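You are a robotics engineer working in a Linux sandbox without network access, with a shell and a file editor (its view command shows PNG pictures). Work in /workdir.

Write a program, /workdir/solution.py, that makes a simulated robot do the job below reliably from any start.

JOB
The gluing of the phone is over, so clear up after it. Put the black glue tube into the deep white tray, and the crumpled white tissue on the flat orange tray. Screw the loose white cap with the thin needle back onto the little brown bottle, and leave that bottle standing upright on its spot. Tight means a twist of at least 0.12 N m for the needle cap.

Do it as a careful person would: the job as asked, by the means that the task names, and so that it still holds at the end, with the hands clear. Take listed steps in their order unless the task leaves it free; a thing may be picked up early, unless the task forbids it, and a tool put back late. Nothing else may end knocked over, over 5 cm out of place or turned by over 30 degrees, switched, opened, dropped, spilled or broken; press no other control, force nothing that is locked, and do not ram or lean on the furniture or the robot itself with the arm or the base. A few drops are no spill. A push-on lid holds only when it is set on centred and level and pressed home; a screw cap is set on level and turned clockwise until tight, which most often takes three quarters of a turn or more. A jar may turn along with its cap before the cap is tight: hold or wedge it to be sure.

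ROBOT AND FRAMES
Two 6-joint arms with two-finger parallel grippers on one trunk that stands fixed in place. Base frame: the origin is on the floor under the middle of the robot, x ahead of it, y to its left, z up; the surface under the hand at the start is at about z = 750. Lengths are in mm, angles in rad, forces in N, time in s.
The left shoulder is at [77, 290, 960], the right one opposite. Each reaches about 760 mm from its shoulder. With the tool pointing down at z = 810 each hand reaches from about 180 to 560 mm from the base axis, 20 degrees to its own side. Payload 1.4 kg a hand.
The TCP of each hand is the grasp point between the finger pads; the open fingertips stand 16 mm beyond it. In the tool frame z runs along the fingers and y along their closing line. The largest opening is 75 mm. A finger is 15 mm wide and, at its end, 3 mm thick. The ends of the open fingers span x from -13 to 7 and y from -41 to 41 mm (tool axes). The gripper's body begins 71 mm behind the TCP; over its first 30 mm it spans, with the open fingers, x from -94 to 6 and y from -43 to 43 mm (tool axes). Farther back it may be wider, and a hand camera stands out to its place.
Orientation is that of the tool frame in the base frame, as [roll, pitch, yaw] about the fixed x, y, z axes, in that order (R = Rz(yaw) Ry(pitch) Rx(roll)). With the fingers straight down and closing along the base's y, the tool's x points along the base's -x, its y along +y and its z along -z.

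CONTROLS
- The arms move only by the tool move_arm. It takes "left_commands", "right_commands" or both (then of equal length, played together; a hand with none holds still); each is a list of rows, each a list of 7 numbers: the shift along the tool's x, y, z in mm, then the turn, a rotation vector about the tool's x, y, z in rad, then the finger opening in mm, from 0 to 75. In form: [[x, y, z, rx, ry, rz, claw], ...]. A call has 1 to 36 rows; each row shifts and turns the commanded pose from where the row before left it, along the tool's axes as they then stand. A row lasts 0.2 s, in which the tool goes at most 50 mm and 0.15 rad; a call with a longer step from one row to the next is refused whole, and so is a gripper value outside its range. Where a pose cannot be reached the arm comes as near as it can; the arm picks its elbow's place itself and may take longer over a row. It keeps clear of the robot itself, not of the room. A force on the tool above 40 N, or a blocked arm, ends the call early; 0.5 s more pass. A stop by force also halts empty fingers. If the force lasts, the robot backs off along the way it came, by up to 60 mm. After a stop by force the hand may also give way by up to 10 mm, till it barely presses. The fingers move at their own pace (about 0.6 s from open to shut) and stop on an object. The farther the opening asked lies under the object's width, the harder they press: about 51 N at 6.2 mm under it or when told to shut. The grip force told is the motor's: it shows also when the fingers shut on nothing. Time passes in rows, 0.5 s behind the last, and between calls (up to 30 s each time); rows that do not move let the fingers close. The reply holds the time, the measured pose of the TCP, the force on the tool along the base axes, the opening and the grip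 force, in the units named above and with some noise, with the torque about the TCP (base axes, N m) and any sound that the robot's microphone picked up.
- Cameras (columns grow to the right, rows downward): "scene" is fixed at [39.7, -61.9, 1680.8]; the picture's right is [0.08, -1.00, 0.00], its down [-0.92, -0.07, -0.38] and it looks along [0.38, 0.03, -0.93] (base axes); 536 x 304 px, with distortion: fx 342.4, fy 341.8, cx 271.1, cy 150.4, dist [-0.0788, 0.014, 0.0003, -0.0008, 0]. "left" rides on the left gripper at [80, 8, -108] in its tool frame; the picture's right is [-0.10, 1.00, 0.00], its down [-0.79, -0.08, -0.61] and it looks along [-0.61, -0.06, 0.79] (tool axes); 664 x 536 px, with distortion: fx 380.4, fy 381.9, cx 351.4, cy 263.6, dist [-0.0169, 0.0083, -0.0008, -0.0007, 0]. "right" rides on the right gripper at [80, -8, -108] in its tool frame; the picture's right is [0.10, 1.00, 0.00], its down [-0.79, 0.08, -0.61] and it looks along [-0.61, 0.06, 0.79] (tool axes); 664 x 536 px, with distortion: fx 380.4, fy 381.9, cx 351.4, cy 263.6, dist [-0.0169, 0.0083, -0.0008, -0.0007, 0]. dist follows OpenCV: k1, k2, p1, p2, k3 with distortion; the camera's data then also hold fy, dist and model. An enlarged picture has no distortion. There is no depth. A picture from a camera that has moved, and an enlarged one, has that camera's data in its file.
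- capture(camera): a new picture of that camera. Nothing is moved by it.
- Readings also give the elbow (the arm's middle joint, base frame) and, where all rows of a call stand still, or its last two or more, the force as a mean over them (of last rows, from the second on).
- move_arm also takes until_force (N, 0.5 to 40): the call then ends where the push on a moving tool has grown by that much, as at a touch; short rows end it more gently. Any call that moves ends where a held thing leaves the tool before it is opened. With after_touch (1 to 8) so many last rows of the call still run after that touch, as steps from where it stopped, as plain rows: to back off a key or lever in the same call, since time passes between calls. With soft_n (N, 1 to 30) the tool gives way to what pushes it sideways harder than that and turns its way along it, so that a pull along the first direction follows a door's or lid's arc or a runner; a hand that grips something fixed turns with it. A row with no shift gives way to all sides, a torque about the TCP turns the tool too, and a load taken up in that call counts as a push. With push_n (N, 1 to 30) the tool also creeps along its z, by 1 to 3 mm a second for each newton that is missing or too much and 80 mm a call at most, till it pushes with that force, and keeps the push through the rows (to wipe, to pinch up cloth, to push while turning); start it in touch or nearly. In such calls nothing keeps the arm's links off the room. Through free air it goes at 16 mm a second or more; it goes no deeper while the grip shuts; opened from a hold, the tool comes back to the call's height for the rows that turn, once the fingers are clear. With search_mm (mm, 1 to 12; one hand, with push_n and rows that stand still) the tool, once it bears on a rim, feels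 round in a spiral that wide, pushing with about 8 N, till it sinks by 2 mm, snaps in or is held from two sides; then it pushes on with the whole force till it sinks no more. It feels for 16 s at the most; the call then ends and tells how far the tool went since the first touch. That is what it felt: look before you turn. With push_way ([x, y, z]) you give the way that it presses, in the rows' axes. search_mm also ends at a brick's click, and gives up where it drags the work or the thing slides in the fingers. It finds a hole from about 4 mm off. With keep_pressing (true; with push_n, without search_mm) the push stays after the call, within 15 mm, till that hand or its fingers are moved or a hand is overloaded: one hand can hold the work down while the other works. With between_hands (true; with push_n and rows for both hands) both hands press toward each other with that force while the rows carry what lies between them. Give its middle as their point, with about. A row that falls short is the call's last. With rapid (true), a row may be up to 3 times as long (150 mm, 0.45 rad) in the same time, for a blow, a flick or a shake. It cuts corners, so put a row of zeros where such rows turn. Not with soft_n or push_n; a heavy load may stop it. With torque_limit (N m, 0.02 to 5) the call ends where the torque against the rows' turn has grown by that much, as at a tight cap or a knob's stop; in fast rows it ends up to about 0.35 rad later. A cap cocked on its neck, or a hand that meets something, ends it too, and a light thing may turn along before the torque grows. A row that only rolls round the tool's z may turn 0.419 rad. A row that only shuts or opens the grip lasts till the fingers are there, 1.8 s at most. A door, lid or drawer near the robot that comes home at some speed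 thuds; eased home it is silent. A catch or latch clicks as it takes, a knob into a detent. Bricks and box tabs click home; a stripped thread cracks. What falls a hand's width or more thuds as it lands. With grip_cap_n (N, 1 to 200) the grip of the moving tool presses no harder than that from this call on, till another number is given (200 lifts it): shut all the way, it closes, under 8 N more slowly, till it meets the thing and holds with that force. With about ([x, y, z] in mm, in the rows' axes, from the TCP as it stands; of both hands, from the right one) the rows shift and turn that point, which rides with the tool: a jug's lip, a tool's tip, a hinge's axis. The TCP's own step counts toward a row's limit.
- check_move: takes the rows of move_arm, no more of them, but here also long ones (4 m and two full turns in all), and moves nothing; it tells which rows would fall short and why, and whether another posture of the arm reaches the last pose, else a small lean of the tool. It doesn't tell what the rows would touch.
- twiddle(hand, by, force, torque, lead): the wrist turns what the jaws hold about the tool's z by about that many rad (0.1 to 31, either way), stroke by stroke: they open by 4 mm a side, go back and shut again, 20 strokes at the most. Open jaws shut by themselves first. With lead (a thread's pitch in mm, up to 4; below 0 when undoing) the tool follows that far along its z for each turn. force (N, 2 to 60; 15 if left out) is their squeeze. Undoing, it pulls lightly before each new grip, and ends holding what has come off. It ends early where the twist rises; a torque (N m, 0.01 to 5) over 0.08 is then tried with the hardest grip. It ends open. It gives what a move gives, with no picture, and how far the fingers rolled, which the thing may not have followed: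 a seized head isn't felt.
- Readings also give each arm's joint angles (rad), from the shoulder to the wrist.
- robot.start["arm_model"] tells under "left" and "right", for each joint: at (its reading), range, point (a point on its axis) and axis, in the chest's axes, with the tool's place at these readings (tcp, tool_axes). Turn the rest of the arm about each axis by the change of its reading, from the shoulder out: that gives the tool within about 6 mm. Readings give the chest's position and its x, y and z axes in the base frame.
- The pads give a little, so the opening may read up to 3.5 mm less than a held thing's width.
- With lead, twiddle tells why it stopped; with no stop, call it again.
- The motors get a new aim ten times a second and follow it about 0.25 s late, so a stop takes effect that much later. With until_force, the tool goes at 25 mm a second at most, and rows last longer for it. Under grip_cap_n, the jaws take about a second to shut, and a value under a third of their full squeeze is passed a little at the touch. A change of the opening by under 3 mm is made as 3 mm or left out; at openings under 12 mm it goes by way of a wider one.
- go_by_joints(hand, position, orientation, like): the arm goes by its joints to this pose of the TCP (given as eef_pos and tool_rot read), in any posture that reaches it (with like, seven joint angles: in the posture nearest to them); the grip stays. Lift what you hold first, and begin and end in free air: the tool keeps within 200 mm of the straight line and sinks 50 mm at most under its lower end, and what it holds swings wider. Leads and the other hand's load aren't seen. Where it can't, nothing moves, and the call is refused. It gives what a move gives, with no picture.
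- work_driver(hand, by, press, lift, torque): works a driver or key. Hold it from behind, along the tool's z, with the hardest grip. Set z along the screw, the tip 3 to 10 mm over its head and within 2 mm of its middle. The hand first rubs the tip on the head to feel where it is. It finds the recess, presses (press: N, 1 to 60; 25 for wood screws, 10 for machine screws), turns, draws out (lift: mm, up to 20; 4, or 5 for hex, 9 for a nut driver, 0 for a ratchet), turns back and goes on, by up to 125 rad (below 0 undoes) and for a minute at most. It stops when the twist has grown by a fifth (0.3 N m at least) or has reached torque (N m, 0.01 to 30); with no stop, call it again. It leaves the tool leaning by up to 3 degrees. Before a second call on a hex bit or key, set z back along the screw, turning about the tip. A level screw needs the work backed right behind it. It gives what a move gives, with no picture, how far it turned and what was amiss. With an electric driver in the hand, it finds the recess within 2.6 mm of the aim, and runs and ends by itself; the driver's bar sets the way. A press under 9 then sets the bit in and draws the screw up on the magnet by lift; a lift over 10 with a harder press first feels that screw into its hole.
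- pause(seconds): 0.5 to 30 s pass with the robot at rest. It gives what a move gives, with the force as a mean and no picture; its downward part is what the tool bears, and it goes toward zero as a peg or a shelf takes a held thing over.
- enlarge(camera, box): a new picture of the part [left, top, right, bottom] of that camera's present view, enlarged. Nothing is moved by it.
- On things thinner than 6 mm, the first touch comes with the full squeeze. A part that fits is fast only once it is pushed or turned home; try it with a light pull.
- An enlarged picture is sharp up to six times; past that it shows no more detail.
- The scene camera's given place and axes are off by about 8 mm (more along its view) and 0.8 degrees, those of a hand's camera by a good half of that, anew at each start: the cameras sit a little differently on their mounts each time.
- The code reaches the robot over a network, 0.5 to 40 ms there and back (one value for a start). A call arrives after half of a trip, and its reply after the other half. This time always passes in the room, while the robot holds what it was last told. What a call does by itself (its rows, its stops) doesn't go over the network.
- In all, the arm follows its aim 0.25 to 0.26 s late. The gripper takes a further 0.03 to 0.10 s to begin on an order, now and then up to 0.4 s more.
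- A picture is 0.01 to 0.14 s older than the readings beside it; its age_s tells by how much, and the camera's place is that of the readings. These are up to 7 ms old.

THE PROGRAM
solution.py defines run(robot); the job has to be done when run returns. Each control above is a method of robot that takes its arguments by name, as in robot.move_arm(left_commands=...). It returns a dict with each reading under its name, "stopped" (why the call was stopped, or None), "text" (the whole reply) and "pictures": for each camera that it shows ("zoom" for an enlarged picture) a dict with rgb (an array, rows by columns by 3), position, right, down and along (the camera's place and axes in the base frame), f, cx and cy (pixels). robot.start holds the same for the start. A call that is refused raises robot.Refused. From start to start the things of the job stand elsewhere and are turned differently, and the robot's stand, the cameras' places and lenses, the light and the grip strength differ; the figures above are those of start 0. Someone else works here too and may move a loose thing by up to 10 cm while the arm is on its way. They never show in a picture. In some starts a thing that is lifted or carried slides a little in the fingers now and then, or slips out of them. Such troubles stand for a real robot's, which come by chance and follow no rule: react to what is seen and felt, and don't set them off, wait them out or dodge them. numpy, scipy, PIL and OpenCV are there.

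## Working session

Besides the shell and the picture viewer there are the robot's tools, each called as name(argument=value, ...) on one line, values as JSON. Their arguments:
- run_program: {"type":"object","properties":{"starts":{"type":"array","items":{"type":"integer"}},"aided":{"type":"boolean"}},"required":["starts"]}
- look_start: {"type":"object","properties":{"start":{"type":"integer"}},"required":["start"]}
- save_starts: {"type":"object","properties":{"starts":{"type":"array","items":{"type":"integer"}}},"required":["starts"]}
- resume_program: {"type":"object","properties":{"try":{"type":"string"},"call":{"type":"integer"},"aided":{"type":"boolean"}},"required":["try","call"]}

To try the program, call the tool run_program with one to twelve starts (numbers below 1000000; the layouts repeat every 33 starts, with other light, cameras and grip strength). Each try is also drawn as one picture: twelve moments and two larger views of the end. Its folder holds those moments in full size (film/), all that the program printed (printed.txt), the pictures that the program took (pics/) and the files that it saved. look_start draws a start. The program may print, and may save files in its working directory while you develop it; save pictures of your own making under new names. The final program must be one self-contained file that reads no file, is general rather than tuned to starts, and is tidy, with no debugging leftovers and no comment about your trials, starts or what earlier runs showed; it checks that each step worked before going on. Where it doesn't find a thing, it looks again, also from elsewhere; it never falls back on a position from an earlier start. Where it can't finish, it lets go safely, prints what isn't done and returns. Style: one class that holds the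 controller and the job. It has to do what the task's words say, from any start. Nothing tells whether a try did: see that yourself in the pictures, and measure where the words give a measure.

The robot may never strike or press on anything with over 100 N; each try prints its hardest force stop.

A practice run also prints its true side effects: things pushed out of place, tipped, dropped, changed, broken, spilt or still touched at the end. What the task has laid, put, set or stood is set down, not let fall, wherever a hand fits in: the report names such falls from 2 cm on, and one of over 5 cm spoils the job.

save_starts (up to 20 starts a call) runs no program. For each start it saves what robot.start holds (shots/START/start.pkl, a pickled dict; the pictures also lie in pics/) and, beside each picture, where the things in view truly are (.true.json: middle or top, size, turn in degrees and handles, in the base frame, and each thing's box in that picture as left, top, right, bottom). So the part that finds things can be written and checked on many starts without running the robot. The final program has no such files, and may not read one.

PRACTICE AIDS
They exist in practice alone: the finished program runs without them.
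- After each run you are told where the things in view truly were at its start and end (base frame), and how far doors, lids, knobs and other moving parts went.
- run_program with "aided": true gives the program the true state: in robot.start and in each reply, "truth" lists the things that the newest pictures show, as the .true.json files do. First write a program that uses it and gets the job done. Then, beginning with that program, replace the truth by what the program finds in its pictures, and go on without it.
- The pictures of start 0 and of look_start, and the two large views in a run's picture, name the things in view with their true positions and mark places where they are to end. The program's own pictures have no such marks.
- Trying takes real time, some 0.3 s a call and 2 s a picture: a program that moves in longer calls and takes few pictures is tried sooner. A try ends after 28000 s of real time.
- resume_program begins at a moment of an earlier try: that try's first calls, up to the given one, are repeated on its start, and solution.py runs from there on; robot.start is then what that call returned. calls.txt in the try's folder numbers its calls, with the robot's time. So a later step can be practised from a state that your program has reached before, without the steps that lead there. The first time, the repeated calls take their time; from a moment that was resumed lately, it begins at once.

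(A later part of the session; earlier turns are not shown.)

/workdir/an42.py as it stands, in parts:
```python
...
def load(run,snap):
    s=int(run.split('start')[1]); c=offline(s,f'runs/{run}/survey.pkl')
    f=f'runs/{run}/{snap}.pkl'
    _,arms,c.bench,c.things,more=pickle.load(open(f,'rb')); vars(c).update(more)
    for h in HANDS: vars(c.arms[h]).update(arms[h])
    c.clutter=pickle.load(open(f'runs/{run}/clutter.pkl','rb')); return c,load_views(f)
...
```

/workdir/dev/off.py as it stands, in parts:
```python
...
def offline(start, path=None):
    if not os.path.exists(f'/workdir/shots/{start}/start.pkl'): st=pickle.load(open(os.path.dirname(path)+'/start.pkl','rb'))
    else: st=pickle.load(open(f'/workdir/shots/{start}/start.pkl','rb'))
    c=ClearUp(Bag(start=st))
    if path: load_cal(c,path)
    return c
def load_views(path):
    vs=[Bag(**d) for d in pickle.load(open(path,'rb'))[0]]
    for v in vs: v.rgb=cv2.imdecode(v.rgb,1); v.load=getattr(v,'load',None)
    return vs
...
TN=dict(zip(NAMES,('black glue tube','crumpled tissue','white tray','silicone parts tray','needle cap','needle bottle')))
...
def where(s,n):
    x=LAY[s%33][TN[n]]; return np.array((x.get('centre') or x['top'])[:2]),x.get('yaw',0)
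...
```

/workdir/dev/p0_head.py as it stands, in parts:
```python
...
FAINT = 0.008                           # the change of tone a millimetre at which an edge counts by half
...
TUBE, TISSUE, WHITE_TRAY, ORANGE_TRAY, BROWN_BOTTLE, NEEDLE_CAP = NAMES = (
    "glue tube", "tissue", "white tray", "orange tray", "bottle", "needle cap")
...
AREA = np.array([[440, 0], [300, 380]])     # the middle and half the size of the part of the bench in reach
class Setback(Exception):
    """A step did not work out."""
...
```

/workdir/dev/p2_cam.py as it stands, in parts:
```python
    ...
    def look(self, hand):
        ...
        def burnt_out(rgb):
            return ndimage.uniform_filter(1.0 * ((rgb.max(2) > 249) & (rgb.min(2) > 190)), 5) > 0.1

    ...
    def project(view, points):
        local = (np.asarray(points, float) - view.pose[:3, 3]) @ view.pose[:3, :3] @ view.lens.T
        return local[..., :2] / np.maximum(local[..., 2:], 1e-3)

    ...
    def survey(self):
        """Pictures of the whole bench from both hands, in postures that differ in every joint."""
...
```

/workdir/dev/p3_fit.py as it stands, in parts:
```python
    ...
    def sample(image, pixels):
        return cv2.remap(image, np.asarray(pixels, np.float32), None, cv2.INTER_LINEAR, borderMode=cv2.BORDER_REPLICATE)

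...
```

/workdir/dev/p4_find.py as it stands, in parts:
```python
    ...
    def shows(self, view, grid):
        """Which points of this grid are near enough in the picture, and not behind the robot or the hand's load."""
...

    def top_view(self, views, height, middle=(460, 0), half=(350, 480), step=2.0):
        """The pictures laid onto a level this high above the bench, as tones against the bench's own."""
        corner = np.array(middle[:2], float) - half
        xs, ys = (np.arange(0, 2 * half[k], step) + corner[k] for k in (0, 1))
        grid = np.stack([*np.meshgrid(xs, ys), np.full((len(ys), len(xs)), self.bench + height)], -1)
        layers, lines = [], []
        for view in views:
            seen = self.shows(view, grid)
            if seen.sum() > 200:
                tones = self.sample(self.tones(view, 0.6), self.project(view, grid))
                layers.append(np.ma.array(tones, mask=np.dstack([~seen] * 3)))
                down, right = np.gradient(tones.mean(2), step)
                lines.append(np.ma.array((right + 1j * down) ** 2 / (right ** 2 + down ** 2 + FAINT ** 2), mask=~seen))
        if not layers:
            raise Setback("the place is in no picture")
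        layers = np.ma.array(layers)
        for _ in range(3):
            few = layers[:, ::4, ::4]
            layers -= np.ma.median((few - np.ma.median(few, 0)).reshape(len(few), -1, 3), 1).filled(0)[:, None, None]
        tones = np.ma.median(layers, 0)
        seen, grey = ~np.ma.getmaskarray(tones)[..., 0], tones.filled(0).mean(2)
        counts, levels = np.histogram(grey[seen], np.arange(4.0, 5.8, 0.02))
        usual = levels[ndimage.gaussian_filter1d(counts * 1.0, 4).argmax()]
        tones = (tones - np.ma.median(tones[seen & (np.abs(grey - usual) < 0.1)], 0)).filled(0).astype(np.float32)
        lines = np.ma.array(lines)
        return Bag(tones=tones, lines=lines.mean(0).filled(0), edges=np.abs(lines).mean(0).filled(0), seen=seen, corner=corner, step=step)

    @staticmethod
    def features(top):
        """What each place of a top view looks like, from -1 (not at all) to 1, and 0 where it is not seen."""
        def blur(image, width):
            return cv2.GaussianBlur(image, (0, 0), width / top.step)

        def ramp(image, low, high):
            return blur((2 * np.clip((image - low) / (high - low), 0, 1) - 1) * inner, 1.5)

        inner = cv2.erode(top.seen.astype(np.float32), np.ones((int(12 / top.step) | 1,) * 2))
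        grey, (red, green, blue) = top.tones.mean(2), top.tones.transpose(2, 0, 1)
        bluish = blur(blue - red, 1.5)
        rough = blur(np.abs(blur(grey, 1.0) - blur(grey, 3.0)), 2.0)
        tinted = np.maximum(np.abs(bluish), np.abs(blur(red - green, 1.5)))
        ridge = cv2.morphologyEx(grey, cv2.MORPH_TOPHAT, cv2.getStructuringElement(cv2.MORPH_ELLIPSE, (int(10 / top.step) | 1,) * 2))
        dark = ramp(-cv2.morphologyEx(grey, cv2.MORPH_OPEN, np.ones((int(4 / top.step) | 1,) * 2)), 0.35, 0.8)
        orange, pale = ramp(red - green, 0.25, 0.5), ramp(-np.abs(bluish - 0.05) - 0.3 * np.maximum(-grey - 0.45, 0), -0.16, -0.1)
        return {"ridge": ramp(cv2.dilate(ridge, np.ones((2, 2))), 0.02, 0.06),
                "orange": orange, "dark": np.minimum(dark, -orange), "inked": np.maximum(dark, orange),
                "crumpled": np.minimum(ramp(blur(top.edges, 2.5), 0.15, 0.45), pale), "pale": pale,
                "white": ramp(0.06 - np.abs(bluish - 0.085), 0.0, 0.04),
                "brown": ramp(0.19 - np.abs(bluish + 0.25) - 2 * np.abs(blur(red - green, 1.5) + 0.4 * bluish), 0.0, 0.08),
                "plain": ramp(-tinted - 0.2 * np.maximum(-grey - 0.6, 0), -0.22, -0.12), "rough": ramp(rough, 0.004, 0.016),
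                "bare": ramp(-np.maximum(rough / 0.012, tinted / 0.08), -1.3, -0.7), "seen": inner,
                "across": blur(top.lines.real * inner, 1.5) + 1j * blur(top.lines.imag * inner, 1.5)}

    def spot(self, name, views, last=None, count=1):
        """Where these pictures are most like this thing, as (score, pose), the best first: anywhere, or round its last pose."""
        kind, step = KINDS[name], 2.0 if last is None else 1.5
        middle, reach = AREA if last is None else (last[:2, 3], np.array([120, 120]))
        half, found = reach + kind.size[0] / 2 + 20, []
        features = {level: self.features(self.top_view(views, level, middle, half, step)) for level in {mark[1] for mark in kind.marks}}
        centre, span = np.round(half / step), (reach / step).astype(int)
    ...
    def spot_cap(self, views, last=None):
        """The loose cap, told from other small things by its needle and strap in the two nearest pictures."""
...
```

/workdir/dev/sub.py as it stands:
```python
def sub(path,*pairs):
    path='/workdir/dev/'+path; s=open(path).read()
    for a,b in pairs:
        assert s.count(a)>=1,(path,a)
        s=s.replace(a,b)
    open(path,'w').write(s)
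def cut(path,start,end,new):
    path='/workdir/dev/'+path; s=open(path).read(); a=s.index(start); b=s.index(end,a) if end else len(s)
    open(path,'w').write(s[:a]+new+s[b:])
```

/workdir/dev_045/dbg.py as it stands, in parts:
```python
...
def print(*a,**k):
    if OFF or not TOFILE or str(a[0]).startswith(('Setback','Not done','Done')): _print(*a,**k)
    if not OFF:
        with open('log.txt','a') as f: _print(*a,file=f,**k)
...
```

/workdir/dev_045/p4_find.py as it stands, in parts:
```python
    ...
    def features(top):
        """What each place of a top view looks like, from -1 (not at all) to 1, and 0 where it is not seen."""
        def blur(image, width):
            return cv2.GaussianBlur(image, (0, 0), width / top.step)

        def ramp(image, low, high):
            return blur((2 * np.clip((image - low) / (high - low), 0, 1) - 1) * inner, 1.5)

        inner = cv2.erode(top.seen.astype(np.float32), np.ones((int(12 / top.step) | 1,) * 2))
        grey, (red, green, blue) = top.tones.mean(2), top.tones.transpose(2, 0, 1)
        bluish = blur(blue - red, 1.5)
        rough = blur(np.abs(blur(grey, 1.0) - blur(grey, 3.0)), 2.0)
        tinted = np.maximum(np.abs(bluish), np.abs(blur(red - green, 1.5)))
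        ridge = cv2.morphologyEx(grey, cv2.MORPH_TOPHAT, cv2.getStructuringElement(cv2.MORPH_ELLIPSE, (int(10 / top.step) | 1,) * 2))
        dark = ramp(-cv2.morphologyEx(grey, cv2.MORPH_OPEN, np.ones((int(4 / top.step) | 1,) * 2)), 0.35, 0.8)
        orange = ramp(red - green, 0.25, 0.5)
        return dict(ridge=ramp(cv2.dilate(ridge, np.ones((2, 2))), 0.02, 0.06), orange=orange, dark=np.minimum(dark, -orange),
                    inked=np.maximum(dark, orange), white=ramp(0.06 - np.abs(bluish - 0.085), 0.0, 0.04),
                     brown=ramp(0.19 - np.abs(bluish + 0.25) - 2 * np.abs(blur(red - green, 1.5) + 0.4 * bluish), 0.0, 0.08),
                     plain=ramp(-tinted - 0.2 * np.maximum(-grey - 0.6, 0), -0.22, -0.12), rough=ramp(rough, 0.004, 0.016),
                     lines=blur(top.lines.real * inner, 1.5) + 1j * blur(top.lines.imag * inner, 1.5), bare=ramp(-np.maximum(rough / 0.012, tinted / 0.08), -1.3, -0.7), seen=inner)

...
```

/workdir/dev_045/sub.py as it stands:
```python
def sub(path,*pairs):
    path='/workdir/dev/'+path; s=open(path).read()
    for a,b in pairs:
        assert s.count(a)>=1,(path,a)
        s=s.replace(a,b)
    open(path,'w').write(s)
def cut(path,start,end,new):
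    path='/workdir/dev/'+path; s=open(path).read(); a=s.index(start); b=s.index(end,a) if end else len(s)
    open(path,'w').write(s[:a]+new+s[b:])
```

run_program(starts=[55,36,129,128,107,113], aided=true)

```text
start 55: the program ran to its end; ended at 63 s after 64 calls; force stops 0; side effects: none; picture: runs/051_start55/film.png
truly, at the start (base frame, mm): black glue tube middle [592.0, 137.0, 760.0], turned 161.0 degrees; white tray top [675.0, -62.0, 753.0], turned 45.0 degrees; crumpled tissue middle [638.0, 267.0, 758.0]; silicone parts tray middle [320.0, 68.0, 755.0], turned 76.0 degrees; needle bottle middle [452.0, -67.0, 774.0], turned -6.0 degrees; cap of the black glue tube middle [577.0, 195.0, 766.0], turned 161.0 degrees; alcohol pad tin middle [424.0, -219.0, 757.0], turned 45.0 degrees; cleaning sponge middle [353.0, -283.0, 761.0]; needle cap middle [482.0, -6.0, 763.0], turned 48.0 degrees; lid middle [541.0, -220.0, 860.0], turned -135.0 degrees; alcohol bottle middle [541.0, -220.0, 806.0], turned -135.0 degrees; big plastic cup middle [503.0, -275.0, 785.0], turned 45.0 degrees; lid middle [593.0, -188.0, 831.0], turned -135.0 degrees; small plastic cup middle [458.0, -317.0, 770.0], turned 45.0 degrees; spare battery middle [399.0, -357.0, 752.0], turned 49.0 degrees; toothbrush middle [251.0, -378.0, 758.0], turned 49.0 degrees
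truly, at the end (base frame, mm): black glue tube middle [592.0, 137.0, 760.0], turned 161.0 degrees; white tray top [675.0, -62.0, 753.0], turned 45.0 degrees; crumpled tissue middle [638.0, 267.0, 758.0]; silicone parts tray middle [320.0, 68.0, 755.0], turned 76.0 degrees; needle bottle middle [452.0, -67.0, 774.0], turned -6.0 degrees; lid middle [541.0, -220.0, 860.0], turned -135.0 degrees; alcohol pad tin middle [424.0, -219.0, 757.0], turned 45.0 degrees; cleaning sponge middle [353.0, -283.0, 761.0]; alcohol bottle middle [541.0, -220.0, 806.0], turned -135.0 degrees; big plastic cup middle [503.0, -275.0, 785.0], turned 45.0 degrees; small plastic cup middle [458.0, -317.0, 770.0], turned 45.0 degrees; lid middle [593.0, -188.0, 831.0], turned -135.0 degrees; spare battery middle [399.0, -357.0, 752.0], turned 49.0 degrees; flux bottle middle [593.0, -188.0, 791.0], turned -135.0 degrees; needle cap middle [482.0, -6.0, 763.0], turned 48.0 degrees; desolder wick reel middle [571.0, -289.0, 766.0], turned 55.0 degrees
truly, parts that move: holder jaw slides from 0 (shut) to 35 (open) mm: -0 at the start, -0 to -0 on the way, -0 at the end
Done

start 36: the program ran to its end; ended at 63 s after 70 calls; force stops 0; side effects: none; picture: runs/051_start36/film.png
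truly, at the start (base frame, mm): black glue tube middle [592.0, 137.0, 760.0], turned 161.0 degrees; white tray top [654.0, -38.0, 753.0], turned -139.0 degrees; crumpled tissue middle [638.0, 267.0, 758.0]; silicone parts tray middle [442.0, 196.0, 755.0], turned 65.0 degrees; needle bottle middle [337.0, -150.0, 774.0], turned -89.0 degrees; alcohol pad tin middle [424.0, -219.0, 757.0], turned 45.0 degrees; cleaning sponge middle [353.0, -283.0, 761.0]; lid middle [541.0, -220.0, 860.0], turned -135.0 degrees; needle cap middle [482.0, -6.0, 763.0], turned 48.0 degrees; alcohol bottle middle [541.0, -220.0, 806.0], turned -135.0 degrees; big plastic cup middle [503.0, -275.0, 785.0], turned 45.0 degrees; lid middle [593.0, -188.0, 831.0], turned -135.0 degrees; small plastic cup middle [458.0, -317.0, 770.0], turned 45.0 degrees; toothbrush middle [251.0, -378.0, 758.0], turned 49.0 degrees; spare battery middle [399.0, -357.0, 752.0], turned 49.0 degrees; flux bottle middle [593.0, -188.0, 791.0], turned -135.0 degrees
truly, at the end (base frame, mm): black glue tube middle [592.0, 137.0, 760.0], turned 161.0 degrees; white tray top [654.0, -38.0, 753.0], turned -139.0 degrees; crumpled tissue middle [638.0, 267.0, 758.0]; silicone parts tray middle [442.0, 196.0, 755.0], turned 65.0 degrees; needle bottle middle [337.0, -150.0, 774.0], turned -89.0 degrees; lid middle [541.0, -220.0, 860.0], turned -135.0 degrees; alcohol pad tin middle [424.0, -219.0, 757.0], turned 45.0 degrees; cleaning sponge middle [353.0, -283.0, 761.0]; alcohol bottle middle [541.0, -220.0, 806.0], turned -135.0 degrees; big plastic cup middle [503.0, -275.0, 785.0], turned 45.0 degrees; small plastic cup middle [458.0, -317.0, 770.0], turned 45.0 degrees; lid middle [593.0, -188.0, 831.0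], turned -135.0 degrees; spare battery middle [399.0, -357.0, 752.0], turned 49.0 degrees; flux bottle middle [593.0, -188.0, 791.0], turned -135.0 degrees; needle cap middle [482.0, -6.0, 763.0], turned 48.0 degrees; desolder wick reel middle [571.0, -289.0, 766.0], turned 55.0 degrees
truly, parts that move: holder jaw slides from 0 (shut) to 35 (open) mm: -0 at the start, -0 to -0 on the way, -0 at the end
Done

start 129: the program ran to its end; ended at 64 s after 76 calls; force stops 0; side effects: none; picture: runs/051_start129/film.png
truly, at the start (base frame, mm): black glue tube middle [321.0, 116.0, 760.0], turned -154.0 degrees; white tray top [521.0, 33.0, 753.0], turned 90.0 degrees; crumpled tissue middle [262.0, 240.0, 758.0]; silicone parts tray middle [209.0, -70.0, 755.0], turned 164.0 degrees; needle bottle middle [331.0, -231.0, 774.0], turned -61.0 degrees; cap of the black glue tube middle [270.0, 146.0, 766.0], turned -154.0 degrees; lid middle [538.0, -173.0, 860.0], turned -90.0 degrees; alcohol pad tin middle [455.0, -255.0, 757.0], turned 90.0 degrees; needle cap middle [345.0, -63.0, 763.0], turned 93.0 degrees; alcohol bottle middle [538.0, -173.0, 806.0], turned -90.0 degrees; lid middle [552.0, -114.0, 831.0], turned -90.0 degrees; cleaning sponge middle [450.0, -350.0, 761.0]; big plastic cup middle [550.0, -239.0, 785.0], turned 90.0 degrees; flux bottle middle [552.0, -114.0, 791.0], turned -90.0 degrees; power supply plug middle [455.0, 225.0, 783.0], turned 90.0 degrees; small plastic cup middle [548.0, -300.0, 770.0], turned 90.0 degrees
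truly, at the end (base frame, mm): black glue tube middle [321.0, 116.0, 760.0], turned -154.0 degrees; white tray top [521.0, 33.0, 753.0], turned 90.0 degrees; crumpled tissue middle [262.0, 240.0, 758.0]; silicone parts tray middle [209.0, -70.0, 755.0], turned 164.0 degrees; lid middle [538.0, -173.0, 860.0], turned -90.0 degrees; lid middle [340.0, 440.0, 782.0], turned 90.0 degrees; lid middle [340.0, 380.0, 782.0], turned 90.0 degrees; lid middle [340.0, 320.0, 782.0], turned 90.0 degrees; tip cleaner jar middle [340.0, 440.0, 767.0], turned 90.0 degrees; solder mask jar middle [340.0, 380.0, 767.0], turned 90.0 degrees; needle cap middle [345.0, -63.0, 763.0], turned 93.0 degrees; lid middle [552.0, -114.0, 831.0], turned -90.0 degrees; solder paste jar middle [340.0, 320.0, 767.0], turned 90.0 degrees; alcohol bottle middle [538.0, -173.0, 806.0], turned -90.0 degrees; alcohol pad tin middle [455.0, -255.0, 757.0], turned 90.0 degrees; flux bottle middle [552.0, -114.0, 791.0], turned -90.0 degrees
truly, parts that move: focus knob turns from -150 (shut) to 150 (open) degrees: -0.8 at the start, -0.8 to -0.8 on the way, -0.8 at the end; fan switch slides from 0 (shut) to 6 (open) mm: 0 at the start, 0 to 0 on the way, 0 at the end
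Done

start 128: the program ran to its end; ended at 64 s after 97 calls; force stops 0; side effects: none; picture: runs/051_start128/film.png
truly, at the start (base frame, mm): black glue tube middle [321.0, 116.0, 760.0], turned -154.0 degrees; white tray top [521.0, 33.0, 753.0], turned 90.0 degrees; crumpled tissue middle [262.0, 240.0, 758.0]; silicone parts tray middle [232.0, -111.0, 755.0], turned 119.0 degrees; needle bottle middle [344.0, -130.0, 774.0], turned -25.0 degrees; cap of the black glue tube middle [270.0, 146.0, 766.0], turned -154.0 degrees; needle cap middle [345.0, -63.0, 763.0], turned 93.0 degrees; power supply plug middle [455.0, 225.0, 783.0], turned 90.0 degrees; lid middle [538.0, -173.0, 860.0], turned -90.0 degrees; alcohol pad tin middle [455.0, -255.0, 757.0], turned 90.0 degrees; lid middle [340.0, 320.0, 782.0], turned 90.0 degrees; lid middle [552.0, -114.0, 831.0], turned -90.0 degrees; alcohol bottle middle [538.0, -173.0, 806.0], turned -90.0 degrees; white tray middle [521.0, 33.0, 766.0], turned 90.0 degrees; solder paste jar middle [340.0, 320.0, 767.0], turned 90.0 degrees; power supply mains cord middle [481.0, 271.0, 763.0]
truly, at the end (base frame, mm): black glue tube middle [321.0, 116.0, 760.0], turned -154.0 degrees; white tray top [521.0, 33.0, 753.0], turned 90.0 degrees; crumpled tissue middle [262.0, 240.0, 758.0]; silicone parts tray middle [232.0, -111.0, 755.0], turned 119.0 degrees; needle bottle middle [344.0, -130.0, 774.0], turned -25.0 degrees; lid middle [538.0, -173.0, 860.0], turned -90.0 degrees; lid middle [340.0, 380.0, 782.0], turned 90.0 degrees; lid middle [340.0, 440.0, 782.0], turned 90.0 degrees; lid middle [340.0, 320.0, 782.0], turned 90.0 degrees; solder mask jar middle [340.0, 380.0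, 767.0], turned 90.0 degrees; tip cleaner jar middle [340.0, 440.0, 767.0], turned 90.0 degrees; needle cap middle [345.0, -63.0, 763.0], turned 93.0 degrees; lid middle [552.0, -114.0, 831.0], turned -90.0 degrees; solder paste jar middle [340.0, 320.0, 767.0], turned 90.0 degrees; alcohol pad tin middle [455.0, -255.0, 757.0], turned 90.0 degrees; alcohol bottle middle [538.0, -173.0, 806.0], turned -90.0 degrees
truly, parts that move: focus knob turns from -150 (shut) to 150 (open) degrees: -0.8 at the start, -0.8 to -0.8 on the way, -0.8 at the end; fan switch slides from 0 (shut) to 6 (open) mm: 0 at the start, 0 to 0 on the way, 0 at the end
Done

start 107: the program ran to its end; ended at 64 s after 86 calls; force stops 0; side effects: none; picture: runs/051_start107/film.png
truly, at the start (base frame, mm): black glue tube middle [371.0, 66.0, 760.0], turned -154.0 degrees; white tray top [554.0, 0.0, 753.0], turned 85.0 degrees; crumpled tissue middle [312.0, 190.0, 758.0]; silicone parts tray middle [268.0, -106.0, 755.0], turned 115.0 degrees; needle bottle middle [413.0, -270.0, 774.0], turned -70.0 degrees; lid middle [390.0, 390.0, 782.0], turned 90.0 degrees; lid middle [390.0, 330.0, 782.0], turned 90.0 degrees; tip cleaner jar middle [390.0, 390.0, 767.0], turned 90.0 degrees; solder mask jar middle [390.0, 330.0, 767.0], turned 90.0 degrees; needle cap middle [395.0, -113.0, 763.0], turned 93.0 degrees; lid middle [390.0, 270.0, 782.0], turned 90.0 degrees; solder paste jar middle [390.0, 270.0, 767.0], turned 90.0 degrees; lid middle [588.0, -223.0, 860.0], turned -90.0 degrees; alcohol pad tin middle [505.0, -305.0, 757.0], turned 90.0 degrees; solder station plug middle [520.0, 455.0, 783.0], turned 90.0 degrees; lid middle [602.0, -164.0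, 831.0], turned -90.0 degrees
truly, at the end (base frame, mm): black glue tube middle [371.0, 66.0, 760.0], turned -154.0 degrees; white tray top [554.0, 0.0, 753.0], turned 85.0 degrees; crumpled tissue middle [312.0, 190.0, 758.0]; silicone parts tray middle [268.0, -106.0, 755.0], turned 115.0 degrees; needle bottle middle [413.0, -270.0, 774.0], turned -70.0 degrees; needle cap middle [395.0, -113.0, 763.0], turned 93.0 degrees; lid middle [390.0, 390.0, 782.0], turned 90.0 degrees; lid middle [588.0, -223.0, 860.0], turned -90.0 degrees; lid middle [390.0, 330.0, 782.0], turned 90.0 degrees; tip cleaner jar middle [390.0, 390.0, 767.0], turned 90.0 degrees; lid middle [602.0, -164.0, 831.0], turned -90.0 degrees; solder mask jar middle [390.0, 330.0, 767.0], turned 90.0 degrees; lid middle [390.0, 270.0, 782.0], turned 90.0 degrees; alcohol pad tin middle [505.0, -305.0, 757.0], turned 90.0 degrees; alcohol bottle middle [588.0, -223.0, 806.0], turned -90.0 degrees; solder paste jar middle [390.0, 270.0, 767.0], turned 90.0 degrees
Done

start 113: the program ran to its end; ended at 61 s after 64 calls; force stops 0; side effects: none; picture: runs/051_start113/film.png
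truly, at the start (base frame, mm): black glue tube middle [321.0, 116.0, 760.0], turned -154.0 degrees; white tray top [521.0, 33.0, 753.0], turned 90.0 degrees; crumpled tissue middle [262.0, 240.0, 758.0]; silicone parts tray middle [253.0, -156.0, 755.0], turned 7.0 degrees; needle bottle middle [409.0, 1.0, 774.0], turned -95.0 degrees; cap of the black glue tube middle [270.0, 146.0, 766.0], turned -154.0 degrees; needle cap middle [345.0, -63.0, 763.0], turned 93.0 degrees; power supply plug middle [455.0, 225.0, 783.0], turned 90.0 degrees; lid middle [538.0, -173.0, 860.0], turned -90.0 degrees; lid middle [340.0, 320.0, 782.0], turned 90.0 degrees; lid middle [552.0, -114.0, 831.0], turned -90.0 degrees; solder paste jar middle [340.0, 320.0, 767.0], turned 90.0 degrees; alcohol bottle middle [538.0, -173.0, 806.0], turned -90.0 degrees; alcohol pad tin middle [455.0, -255.0, 757.0], turned 90.0 degrees; flux bottle middle [552.0, -114.0, 791.0], turned -90.0 degrees; power supply mains cord middle [481.0, 271.0, 763.0]
truly, at the end (base frame, mm): black glue tube middle [321.0, 116.0, 760.0], turned -154.0 degrees; white tray top [521.0, 33.0, 753.0], turned 90.0 degrees; crumpled tissue middle [262.0, 240.0, 758.0]; silicone parts tray middle [253.0, -156.0, 755.0], turned 7.0 degrees; needle bottle middle [409.0, 1.0, 774.0], turned -95.0 degrees; lid middle [538.0, -173.0, 860.0], turned -90.0 degrees; lid middle [340.0, 440.0, 782.0], turned 90.0 degrees; lid middle [340.0, 380.0, 782.0], turned 90.0 degrees; lid middle [340.0, 320.0, 782.0], turned 90.0 degrees; tip cleaner jar middle [340.0, 440.0, 767.0], turned 90.0 degrees; solder mask jar middle [340.0, 380.0, 767.0], turned 90.0 degrees; needle cap middle [345.0, -63.0, 763.0], turned 93.0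 degrees; lid middle [552.0, -114.0, 831.0], turned -90.0 degrees; solder paste jar middle [340.0, 320.0, 767.0], turned 90.0 degrees; alcohol bottle middle [538.0, -173.0, 806.0], turned -90.0 degrees; flux bottle middle [552.0, -114.0, 791.0], turned -90.0 degrees
truly, parts that move: focus knob turns from -150 (shut) to 150 (open) degrees: -0.8 at the start, -0.8 to -0.8 on the way, -0.8 at the end
Done
```

```bash
cd /workdir; cat > an61.py <<'E'
exec(open('/workdir/dev/off.py').read())
# all finders on saved surveys: best-true score, error and best false score
for run in sys.argv[1:]:
    s=int(run.split('start')[1]); f=f'runs/{run}/survey.pkl'; c=offline(s,f); vs=load_views(f); c.bench=pickle.load(open(f,'rb'))[2]
    out=[]
    for name in NAMES[:5]:
        w=where(s,name if name!=BROWN_BOTTLE else NEEDLE_CAP)[0]; r=c.spot(name,vs,None,4)
        near=[x for x in r if np.linalg.norm(x[1][:2,3]-w)<35]; far=[x for x in r if np.linalg.norm(x[1][:2,3]-w)>=45]
        out.append('%s %.2f/%.2f %s'%(name[:6],near[0][0] if near else -9,far[0][0] if far else -9,(near[0][1][:2,3]-w).round().astype(int) if near else ''))
    sc,p=c.spot_cap(vs); out.append('cap %.2f %s'%(sc,(p[:2,3]-where(s,BROWN_BOTTLE)[0]).round().astype(int)))
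    print(run[4:],' | '.join(out),flush=True)
E
python - <<'E'
exec(open('/workdir/dev/off.py').read()); print(TN)
E
python an54.py 1 white,crumpled,bare 051_start{55,36,129,128,107,113} 047_start{13,4}
```

```text
{'glue tube': 'black glue tube', 'tissue': 'crumpled tissue', 'white tray': 'white tray', 'orange tray': 'silicone parts tray', 'bottle': 'needle cap', 'needle cap': 'needle bottle'}
051_start55 true -9.00 other ['0.58 [ 376. -353.]'] in -0.09 0.026 0.005 out 0.01 -0.032 0.022
051_start36 true 0.78 other ['0.37 [ 658. -308.]'] in -0.03 0.055 -0.018 out -0.01 0.001 0.001
051_start129 true 0.90 other ['0.46 [ 534. -356.]'] in -0.16 0.074 -0.029 out -0.04 0.003 -0.003
051_start128 true 0.75 other ['0.56 [ 520. -357.]'] in -0.08 0.054 -0.019 out -0.05 0.000 0.001
051_start107 true 0.75 other ['0.32 [382. 275.]'] in -0.07 0.058 -0.022 out -0.00 -0.005 0.002
051_start113 true 0.73 other ['0.53 [ 536. -357.]'] in -0.19 0.056 -0.015 out -0.08 -0.007 0.008
047_start13 true 0.83 other ['0.50 [ 396. -343.]'] in -0.05 0.066 -0.027 out -0.00 0.003 -0.003
047_start4 true 0.92 other ['0.38 [ 683. -186.]'] in -0.05 0.068 -0.026 out -0.02 0.005 -0.003
```

View /workdir/s.png

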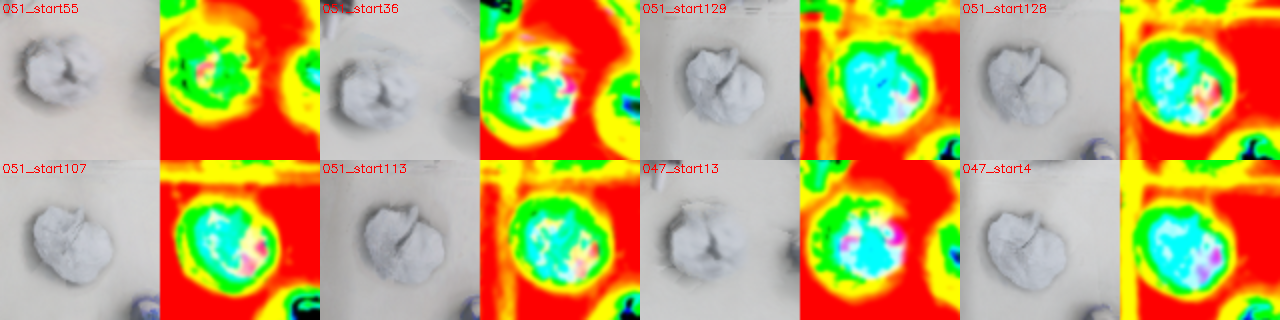

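```bash
cd /workdir; cat > an62.py <<'E'
exec(open('/workdir/dev/off.py').read())
ims=[]
for run in sys.argv[1:]:
    s=int(run.split('start')[1]); f=f'runs/{run}/survey.pkl'; c=offline(s,f); vs=load_views(f); c.bench=pickle.load(open(f,'rb'))[2]
    top=c.top_view(vs,12,AREA[0],AREA[1]+60,2.0); t=top.tones
    im=(np.clip(np.exp(t)*200,0,255).astype(np.uint8)*top.seen[...,None])[...,::-1]
    b=np.clip(128+cv2.GaussianBlur(t[...,2]-t[...,0],(0,0),1)*1000,0,255).astype(np.uint8)
    ims.append(np.hstack([im,np.dstack([b]*3)]))
    if len(sys.argv)==2:
        th=[cv2.resize(v.rgb[...,::-1],(288,220),interpolation=cv2.INTER_AREA) for v in vs]; th+=[th[0]*0]*(20-len(th))
        g=np.vstack([np.hstack(th[i:i+5]) for i in range(0,20,5)]); g=np.vstack([g,np.zeros((ims[0].shape[0],1440,3),np.uint8)]); g[880:,:ims[0].shape[1]]=ims[0]; cv2.imwrite('s.png',g); exit()
while len(ims)%2: ims.append(ims[0]*0)
cv2.imwrite('s.png',np.vstack([np.hstack(ims[i:i+2]) for i in range(0,len(ims),2)]))
E
python an62.py 051_start55
```

```text
(no output)
```

View /workdir/s.png

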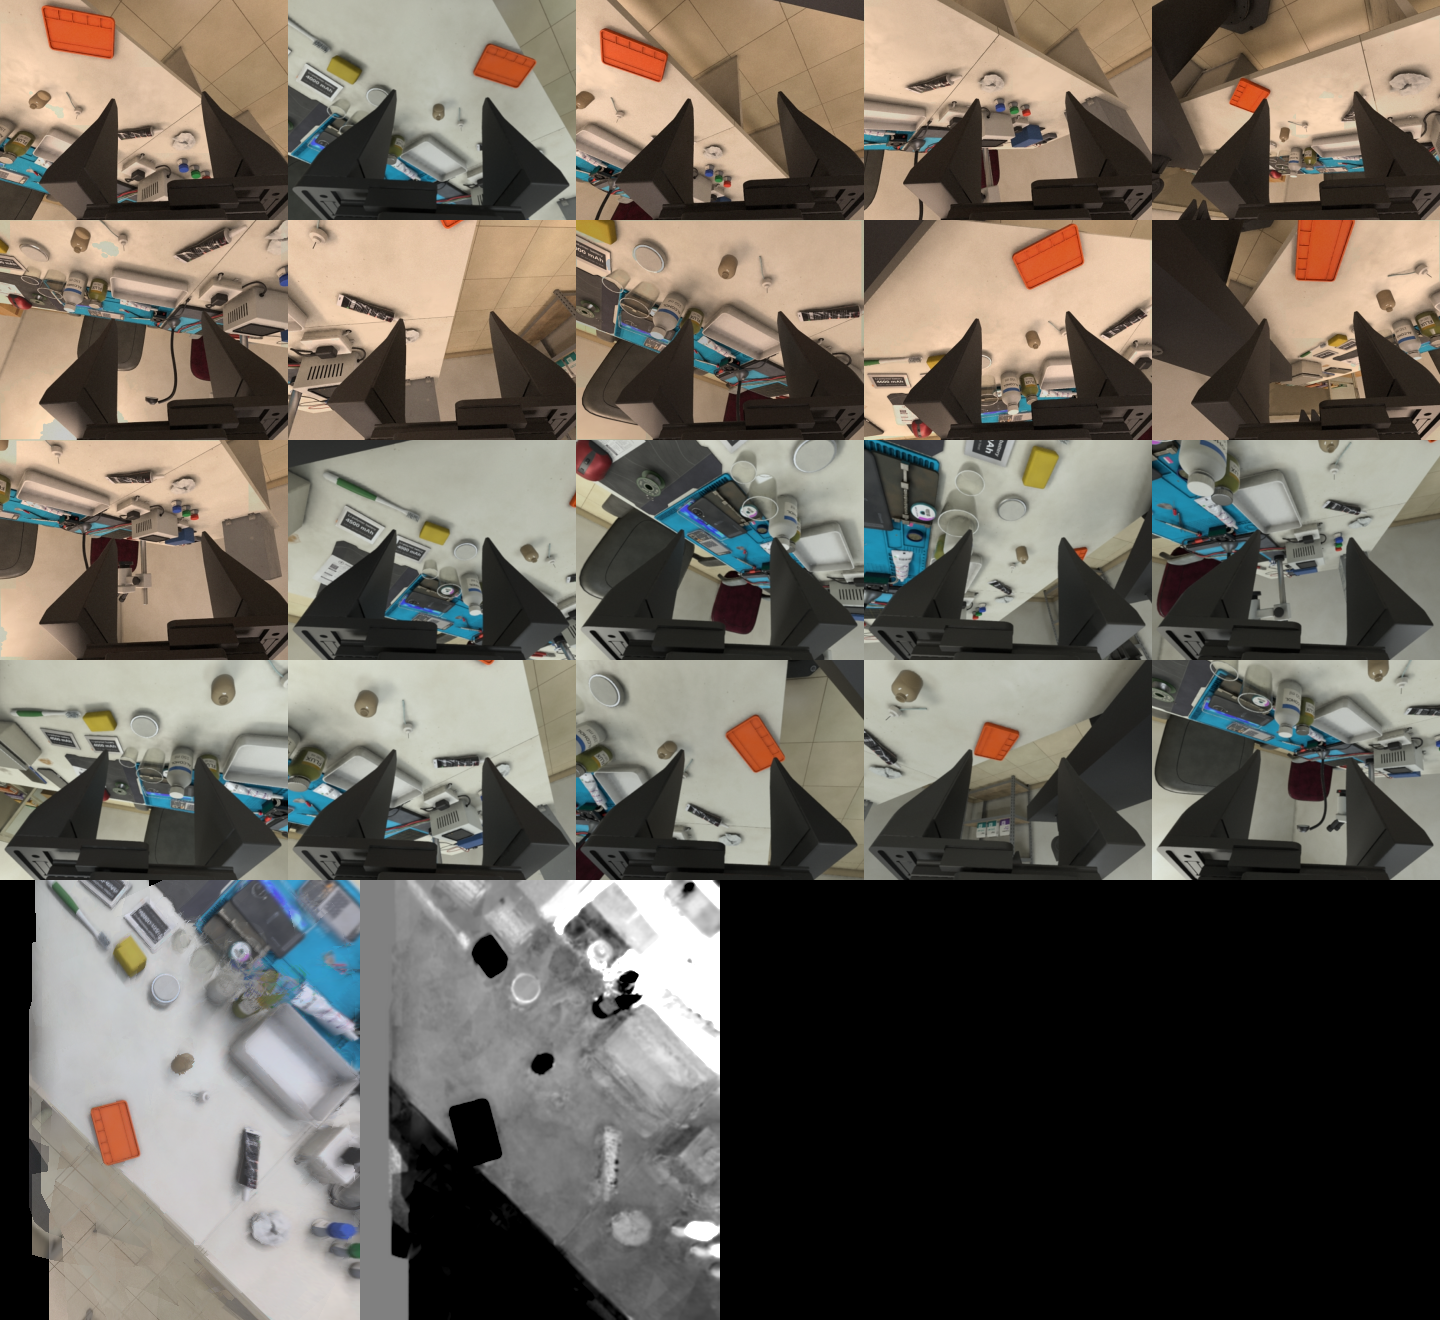

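```bash
cd /workdir; cat > /tmp/e.py <<'E'
exec(open('/workdir/dev/sub.py').read())
cut('p4_find.py','    def top_view(','    @staticmethod\n    def features','''    @staticmethod
    def against_bench(tones):
        """These partly masked tones less the commonest light one, which is the bench's."""
        seen = tones.data[~np.ma.getmaskarray(tones)[..., 0]]
        counts, levels = np.histogram(seen.mean(1), np.arange(4.0, 5.8, 0.02))
        off = np.abs(seen.mean(1) - levels[ndimage.gaussian_filter1d(counts * 1.0, 4).argmax()])
        return tones - np.median(seen[off < off.min() + 0.1], 0)

    def top_view(self, views, height, middle, half, step=2.0):
        """The pictures laid onto a level this high above the bench, as tones against the bench's own."""
        corner = np.array(middle[:2], float) - half
        xs, ys = (np.arange(0, 2 * half[k], step) + corner[k] for k in (0, 1))
        grid = np.stack([*np.meshgrid(xs, ys), np.full((len(ys), len(xs)), self.bench + height)], -1)
        layers, lines = [], []
        for view in views:
            seen = self.shows(view, grid)
            if seen.sum() > 200:
                tones = self.sample(self.tones(view, 0.6), self.project(view, grid))
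                layers.append(self.against_bench(np.ma.array(tones, mask=np.dstack([~seen] * 3))))
                down, right = np.gradient(tones.mean(2), step)
                lines.append(np.ma.array((right + 1j * down) ** 2 / (right ** 2 + down ** 2 + FAINT ** 2), mask=~seen))
        if not layers:
            raise Setback("the place is in no picture")
        layers = np.ma.array(layers)
        for usual in (np.ma.mean,) * 5 + (np.ma.median,):
            few = layers[:, ::4, ::4]
            layers -= np.ma.median((few - usual(few, 0)).reshape(len(few), -1, 3), 1).filled(0)[:, None, None]
        tones = self.against_bench(np.ma.median(layers, 0) + 5.3)
        return Bag(tones=tones.filled(0).astype(np.float32), lines=np.ma.array(lines).mean(0).filled(0),
                   seen=~np.ma.getmaskarray(tones)[..., 0], corner=corner, step=step)

''')
sub('p4_find.py',('''        orange, pale = ramp(red - green, 0.25, 0.5), ramp(-np.abs(bluish - 0.05) - 0.3 * np.maximum(-grey - 0.45, 0), -0.16, -0.1)
''','''        orange = ramp(red - green, 0.25, 0.5)
'''),('''                "crumpled": np.minimum(ramp(blur(top.edges, 2.5), 0.15, 0.45), pale), "pale": pale,
''',''))
E
python /tmp/e.py; time python an54.py 1 white,rough,bare 051_start{55,36,129,128,107,113} 047_start{13,4};  python an62.py 051_start{55,36,128,113}
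```

```text
051_start55 true 0.86 other ['0.44 [ 374. -350.]'] in -0.10 0.068 -0.021 out -0.00 0.002 -0.000
051_start36 true 0.80 other ['0.38 [ 658. -308.]'] in -0.03 0.059 -0.023 out -0.01 0.004 -0.002
051_start129 true 0.88 other ['0.51 [ 533. -356.]'] in -0.16 0.071 -0.026 out -0.03 -0.001 -0.001
051_start128 true 0.77 other ['0.53 [ 520. -357.]'] in -0.08 0.055 -0.021 out -0.04 0.001 -0.000
051_start107 true 0.85 other ['0.34 [382. 275.]'] in -0.07 0.064 -0.025 out -0.01 -0.001 -0.001
051_start113 true 0.86 other ['0.41 [463. 262.]'] in -0.18 0.068 -0.022 out -0.08 -0.001 0.001
047_start13 true 0.80 other ['0.50 [ 396. -342.]'] in -0.06 0.064 -0.026 out -0.01 0.001 -0.002
047_start4 true 0.92 other ['0.40 [331.  46.]'] in -0.05 0.072 -0.028 out -0.01 0.009 -0.005
real	0m21.041s
user	0m20.024s
sys	0m1.649s
```

View /workdir/s.png

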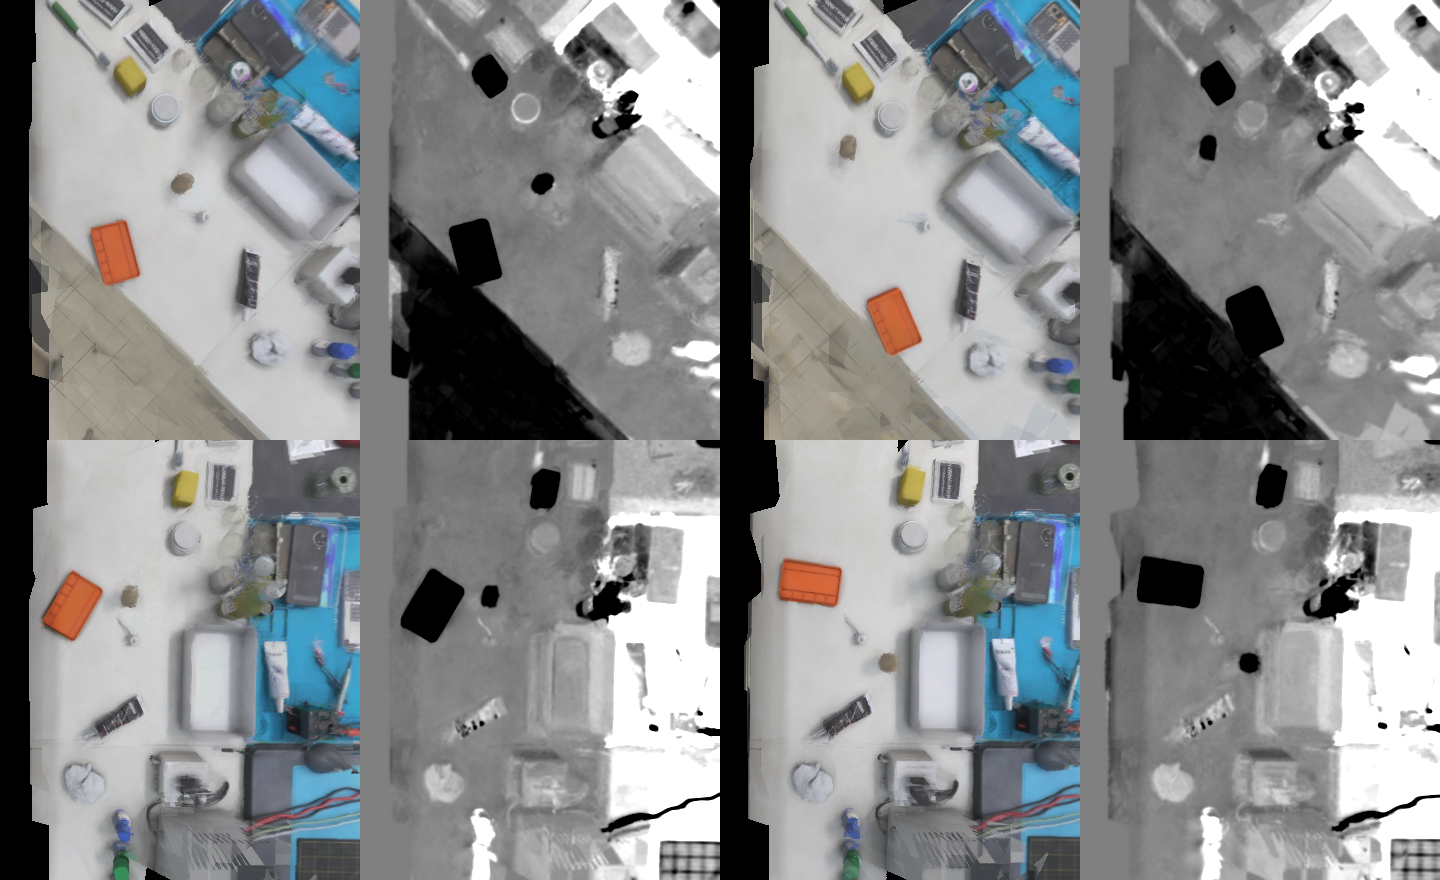

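```bash
cd /workdir; cat > /tmp/e.py <<'E'
exec(open('/workdir/dev/sub.py').read())
sub('p4_find.py',('''        counts, levels = np.histogram(seen.mean(1), np.arange(4.0, 5.8, 0.02))
        off = np.abs(seen.mean(1) - levels[ndimage.gaussian_filter1d(counts * 1.0, 4).argmax()])
''','''        greys = seen.mean(1)
        counts, levels = np.histogram(greys, np.percentile(greys, 98) + np.arange(-0.8, 0.3, 0.02))
        off = np.abs(greys - levels[ndimage.gaussian_filter1d(counts * 1.0, 4).argmax()])
'''),('np.ma.median(layers, 0) + 5.3)','np.ma.median(layers, 0))'))
sub('p2_cam.py',('(rgb.min(2) > 190)','(rgb.min(2) > 140)'))
E
python /tmp/e.py; ls -d runs/0[345]*/survey.pkl | wc -l; R=$(ls -d runs/04[0-9]*/survey.pkl runs/05*/survey.pkl | cut -d/ -f2); echo $R; (python an61.py $(echo $R | tr ' ' '\n' | awk 'NR%2') > /tmp/a.txt &  python an61.py $(echo $R | tr ' ' '\n' | awk 'NR%2==0') > /tmp/b.txt; wait); cat /tmp/a.txt /tmp/b.txt
```

```text
32
042_start14 042_start2 042_start3 043_start15 043_start22 043_start23 043_start27 043_start3 043_start5 045_start13 045_start20 045_start23 045_start5 047_start1 047_start13 047_start30 047_start36 047_start4 047_start55 047_start8 047_start9 051_start107 051_start113 051_start128 051_start129 051_start36 051_start55
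start14 glue t 0.93/0.59 [2 3] | tissue 0.91/0.59 [2 1] | white  0.79/-9.00 [6 6] | orange 0.86/-9.00 [8 1] | bottle 0.90/0.26 [3 2] | cap 1.97 [17 19]
start3 glue t 0.86/0.50 [-19  15] | tissue 0.69/0.62 [-21  14] | white  0.67/-9.00 [-9 17] | orange 0.77/-9.00 [-15   7] | bottle 0.99/0.35 [-3  9] | cap 2.25 [11 17]
start22 glue t 0.84/0.57 [-17  -6] | tissue 0.85/0.41 [-19  -9] | white  0.62/0.44 [-17  -7] | orange 0.87/-9.00 [-11  -3] | bottle 1.00/0.32 [-11  -6] | cap 2.03 [ 6 -1]
start27 glue t 0.93/0.56 [-7 -4] | tissue 0.91/0.57 [-2 -2] | white  0.78/0.53 [ -3 -11] | orange 0.50/-9.00 [-7 -4] | bottle 0.98/0.23 [-11  -6] | cap 1.53 [ 2 12]
start5 glue t 0.83/0.57 [-8 19] | tissue 0.64/0.53 [-16  15] | white  0.66/0.35 [ 4 22] | orange 0.90/-9.00 [-2 10] | bottle 1.00/0.35 [ 9 11] | cap 2.23 [22 20]
start20 glue t 0.82/0.54 [-10  -4] | tissue 0.87/0.38 [-10  -7] | white  0.65/-9.00 [-8 -6] | orange 0.91/-9.00 [-1 -2] | bottle 1.00/0.46 [-4 -2] | cap 1.91 [14  2]
start5 glue t 0.83/0.57 [-7 19] | tissue 0.64/0.52 [-14  16] | white  0.68/0.34 [ 5 22] | orange 0.88/-9.00 [-2 10] | bottle 1.00/0.37 [10 11] | cap 2.24 [23 20]
start13 glue t 0.80/0.51 [-8  8] | tissue 0.80/0.50 [-12   5] | white  0.72/-9.00 [0 8] | orange 0.89/-9.00 [-2  3] | bottle 1.00/0.41 [4 3] | cap 2.29 [20 11]
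start36 glue t 0.81/0.52 [-15  17] | tissue -9.00/0.33  | white  0.74/-9.00 [-4 17] | orange 0.74/-9.00 [-13   9] | bottle 1.00/0.41 [-2  7] | cap 1.91 [13 18]
start55 glue t 0.83/0.52 [-19  -7] | tissue 0.36/0.35 [-18 -10] | white  0.61/0.43 [-17  -7] | orange 0.89/-9.00 [-11  -3] | bottle 1.00/0.43 [-11  -6] | cap 1.72 [ 6 -1]
start9 glue t 0.94/0.57 [-12   0] | tissue 0.87/0.49 [-9  2] | white  0.80/-9.00 [-5 -1] | orange 0.65/-9.00 [-10  -1] | bottle 1.00/0.23 [-7 -3] | cap 1.73 [ 1 16]
start113 glue t 0.94/0.60 [1 4] | tissue 0.87/0.41 [-1  6] | white  0.79/-9.00 [8 6] | orange 0.60/-9.00 [6 2] | bottle 0.91/0.26 [2 4] | cap 2.39 [16 20]
start129 glue t 0.95/0.59 [1 7] | tissue 0.88/0.51 [0 7] | white  0.79/-9.00 [7 9] | orange 0.76/-9.00 [6 5] | bottle 0.95/0.25 [10  5] | cap 2.21 [17 23]
start55 glue t 0.82/0.52 [-16  -6] | tissue 0.86/0.44 [-16  -9] | white  0.67/0.34 [-14  -8] | orange 0.88/-9.00 [-9 -3] | bottle 1.00/0.43 [-11  -6] | cap 1.76 [ 7 -1]
start2 glue t 0.94/0.63 [-9 -1] | tissue 0.84/0.40 [-8  0] | white  0.80/0.49 [-6 -2] | orange 0.89/-9.00 [-9 -2] | bottle 0.98/0.22 [-9 -1] | cap 2.11 [ 1 14]
start15 glue t 0.94/0.60 [-18   4] | tissue 0.88/0.64 [-19   3] | white  0.77/0.50 [-11   7] | orange 0.51/-9.00 [-9 -1] | bottle 0.98/0.23 [-8  2] | cap 2.45 [-3 19]
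start23 glue t 0.83/0.53 [-9 10] | tissue 0.84/0.46 [-14  13] | white  0.68/-9.00 [ 2 12] | orange 0.86/-9.00 [0 6] | bottle 1.00/0.44 [4 8] | cap 2.21 [21 14]
start3 glue t 0.85/0.55 [-17  15] | tissue 0.74/0.63 [-19  14] | white  0.74/-9.00 [-5 17] | orange 0.75/-9.00 [-13   9] | bottle 0.99/0.41 [-3  9] | cap 2.26 [12 17]
start13 glue t 0.82/0.54 [-10   7] | tissue 0.79/0.50 [-14   3] | white  0.69/-9.00 [-2  8] | orange 0.90/-9.00 [-3  3] | bottle 1.00/0.40 [3 3] | cap 2.25 [18 11]
start23 glue t 0.81/0.59 [-9 10] | tissue 0.83/0.47 [-15  12] | white  0.66/-9.00 [ 1 12] | orange 0.86/-9.00 [0 6] | bottle 1.00/0.45 [4 7] | cap 2.21 [20 13]
start1 glue t 0.96/0.60 [-2  1] | tissue 0.90/0.58 [0 2] | white  0.78/-9.00 [2 0] | orange 0.71/-9.00 [-2  2] | bottle 0.99/0.22 [ 1 -2] | cap 2.13 [ 9 17]
start30 glue t 0.95/0.62 [1 7] | tissue 0.91/0.37 [1 6] | white  0.80/-9.00 [7 9] | orange 0.76/-9.00 [6 3] | bottle 0.96/0.26 [11  4] | cap 2.39 [16 22]
start4 glue t 0.94/0.55 [-14  11] | tissue 0.91/0.41 [-16  10] | white  0.78/0.42 [-8 16] | orange 0.76/-9.00 [-8  8] | bottle 0.98/0.23 [-5  9] | cap 2.14 [ 1 28]
start8 glue t 0.94/0.64 [-13   3] | tissue 0.90/0.40 [-11   4] | white  0.79/-9.00 [-8  2] | orange 0.80/-9.00 [-11   1] | bottle 0.98/0.65 [-11   0] | cap 1.88 [ 0 16]
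start107 glue t 0.94/0.63 [-12   3] | tissue 0.85/0.34 [-12   4] | white  0.77/0.51 [-7  2] | orange 0.77/-9.00 [-11   1] | bottle 0.95/0.54 [-12   1] | cap 1.84 [-1 16]
start128 glue t 0.94/0.56 [-15   6] | tissue 0.77/0.53 [-18   7] | white  0.79/0.52 [-8 10] | orange 0.74/-9.00 [-7  1] | bottle 1.00/0.23 [-6  3] | cap 1.92 [ 1 23]
start36 glue t 0.80/0.52 [-18  15] | tissue 0.80/0.38 [-22  16] | white  0.73/0.45 [-7 17] | orange 0.77/-9.00 [-13   9] | bottle 1.00/0.40 [-2  8] | cap 2.04 [12 18]
```

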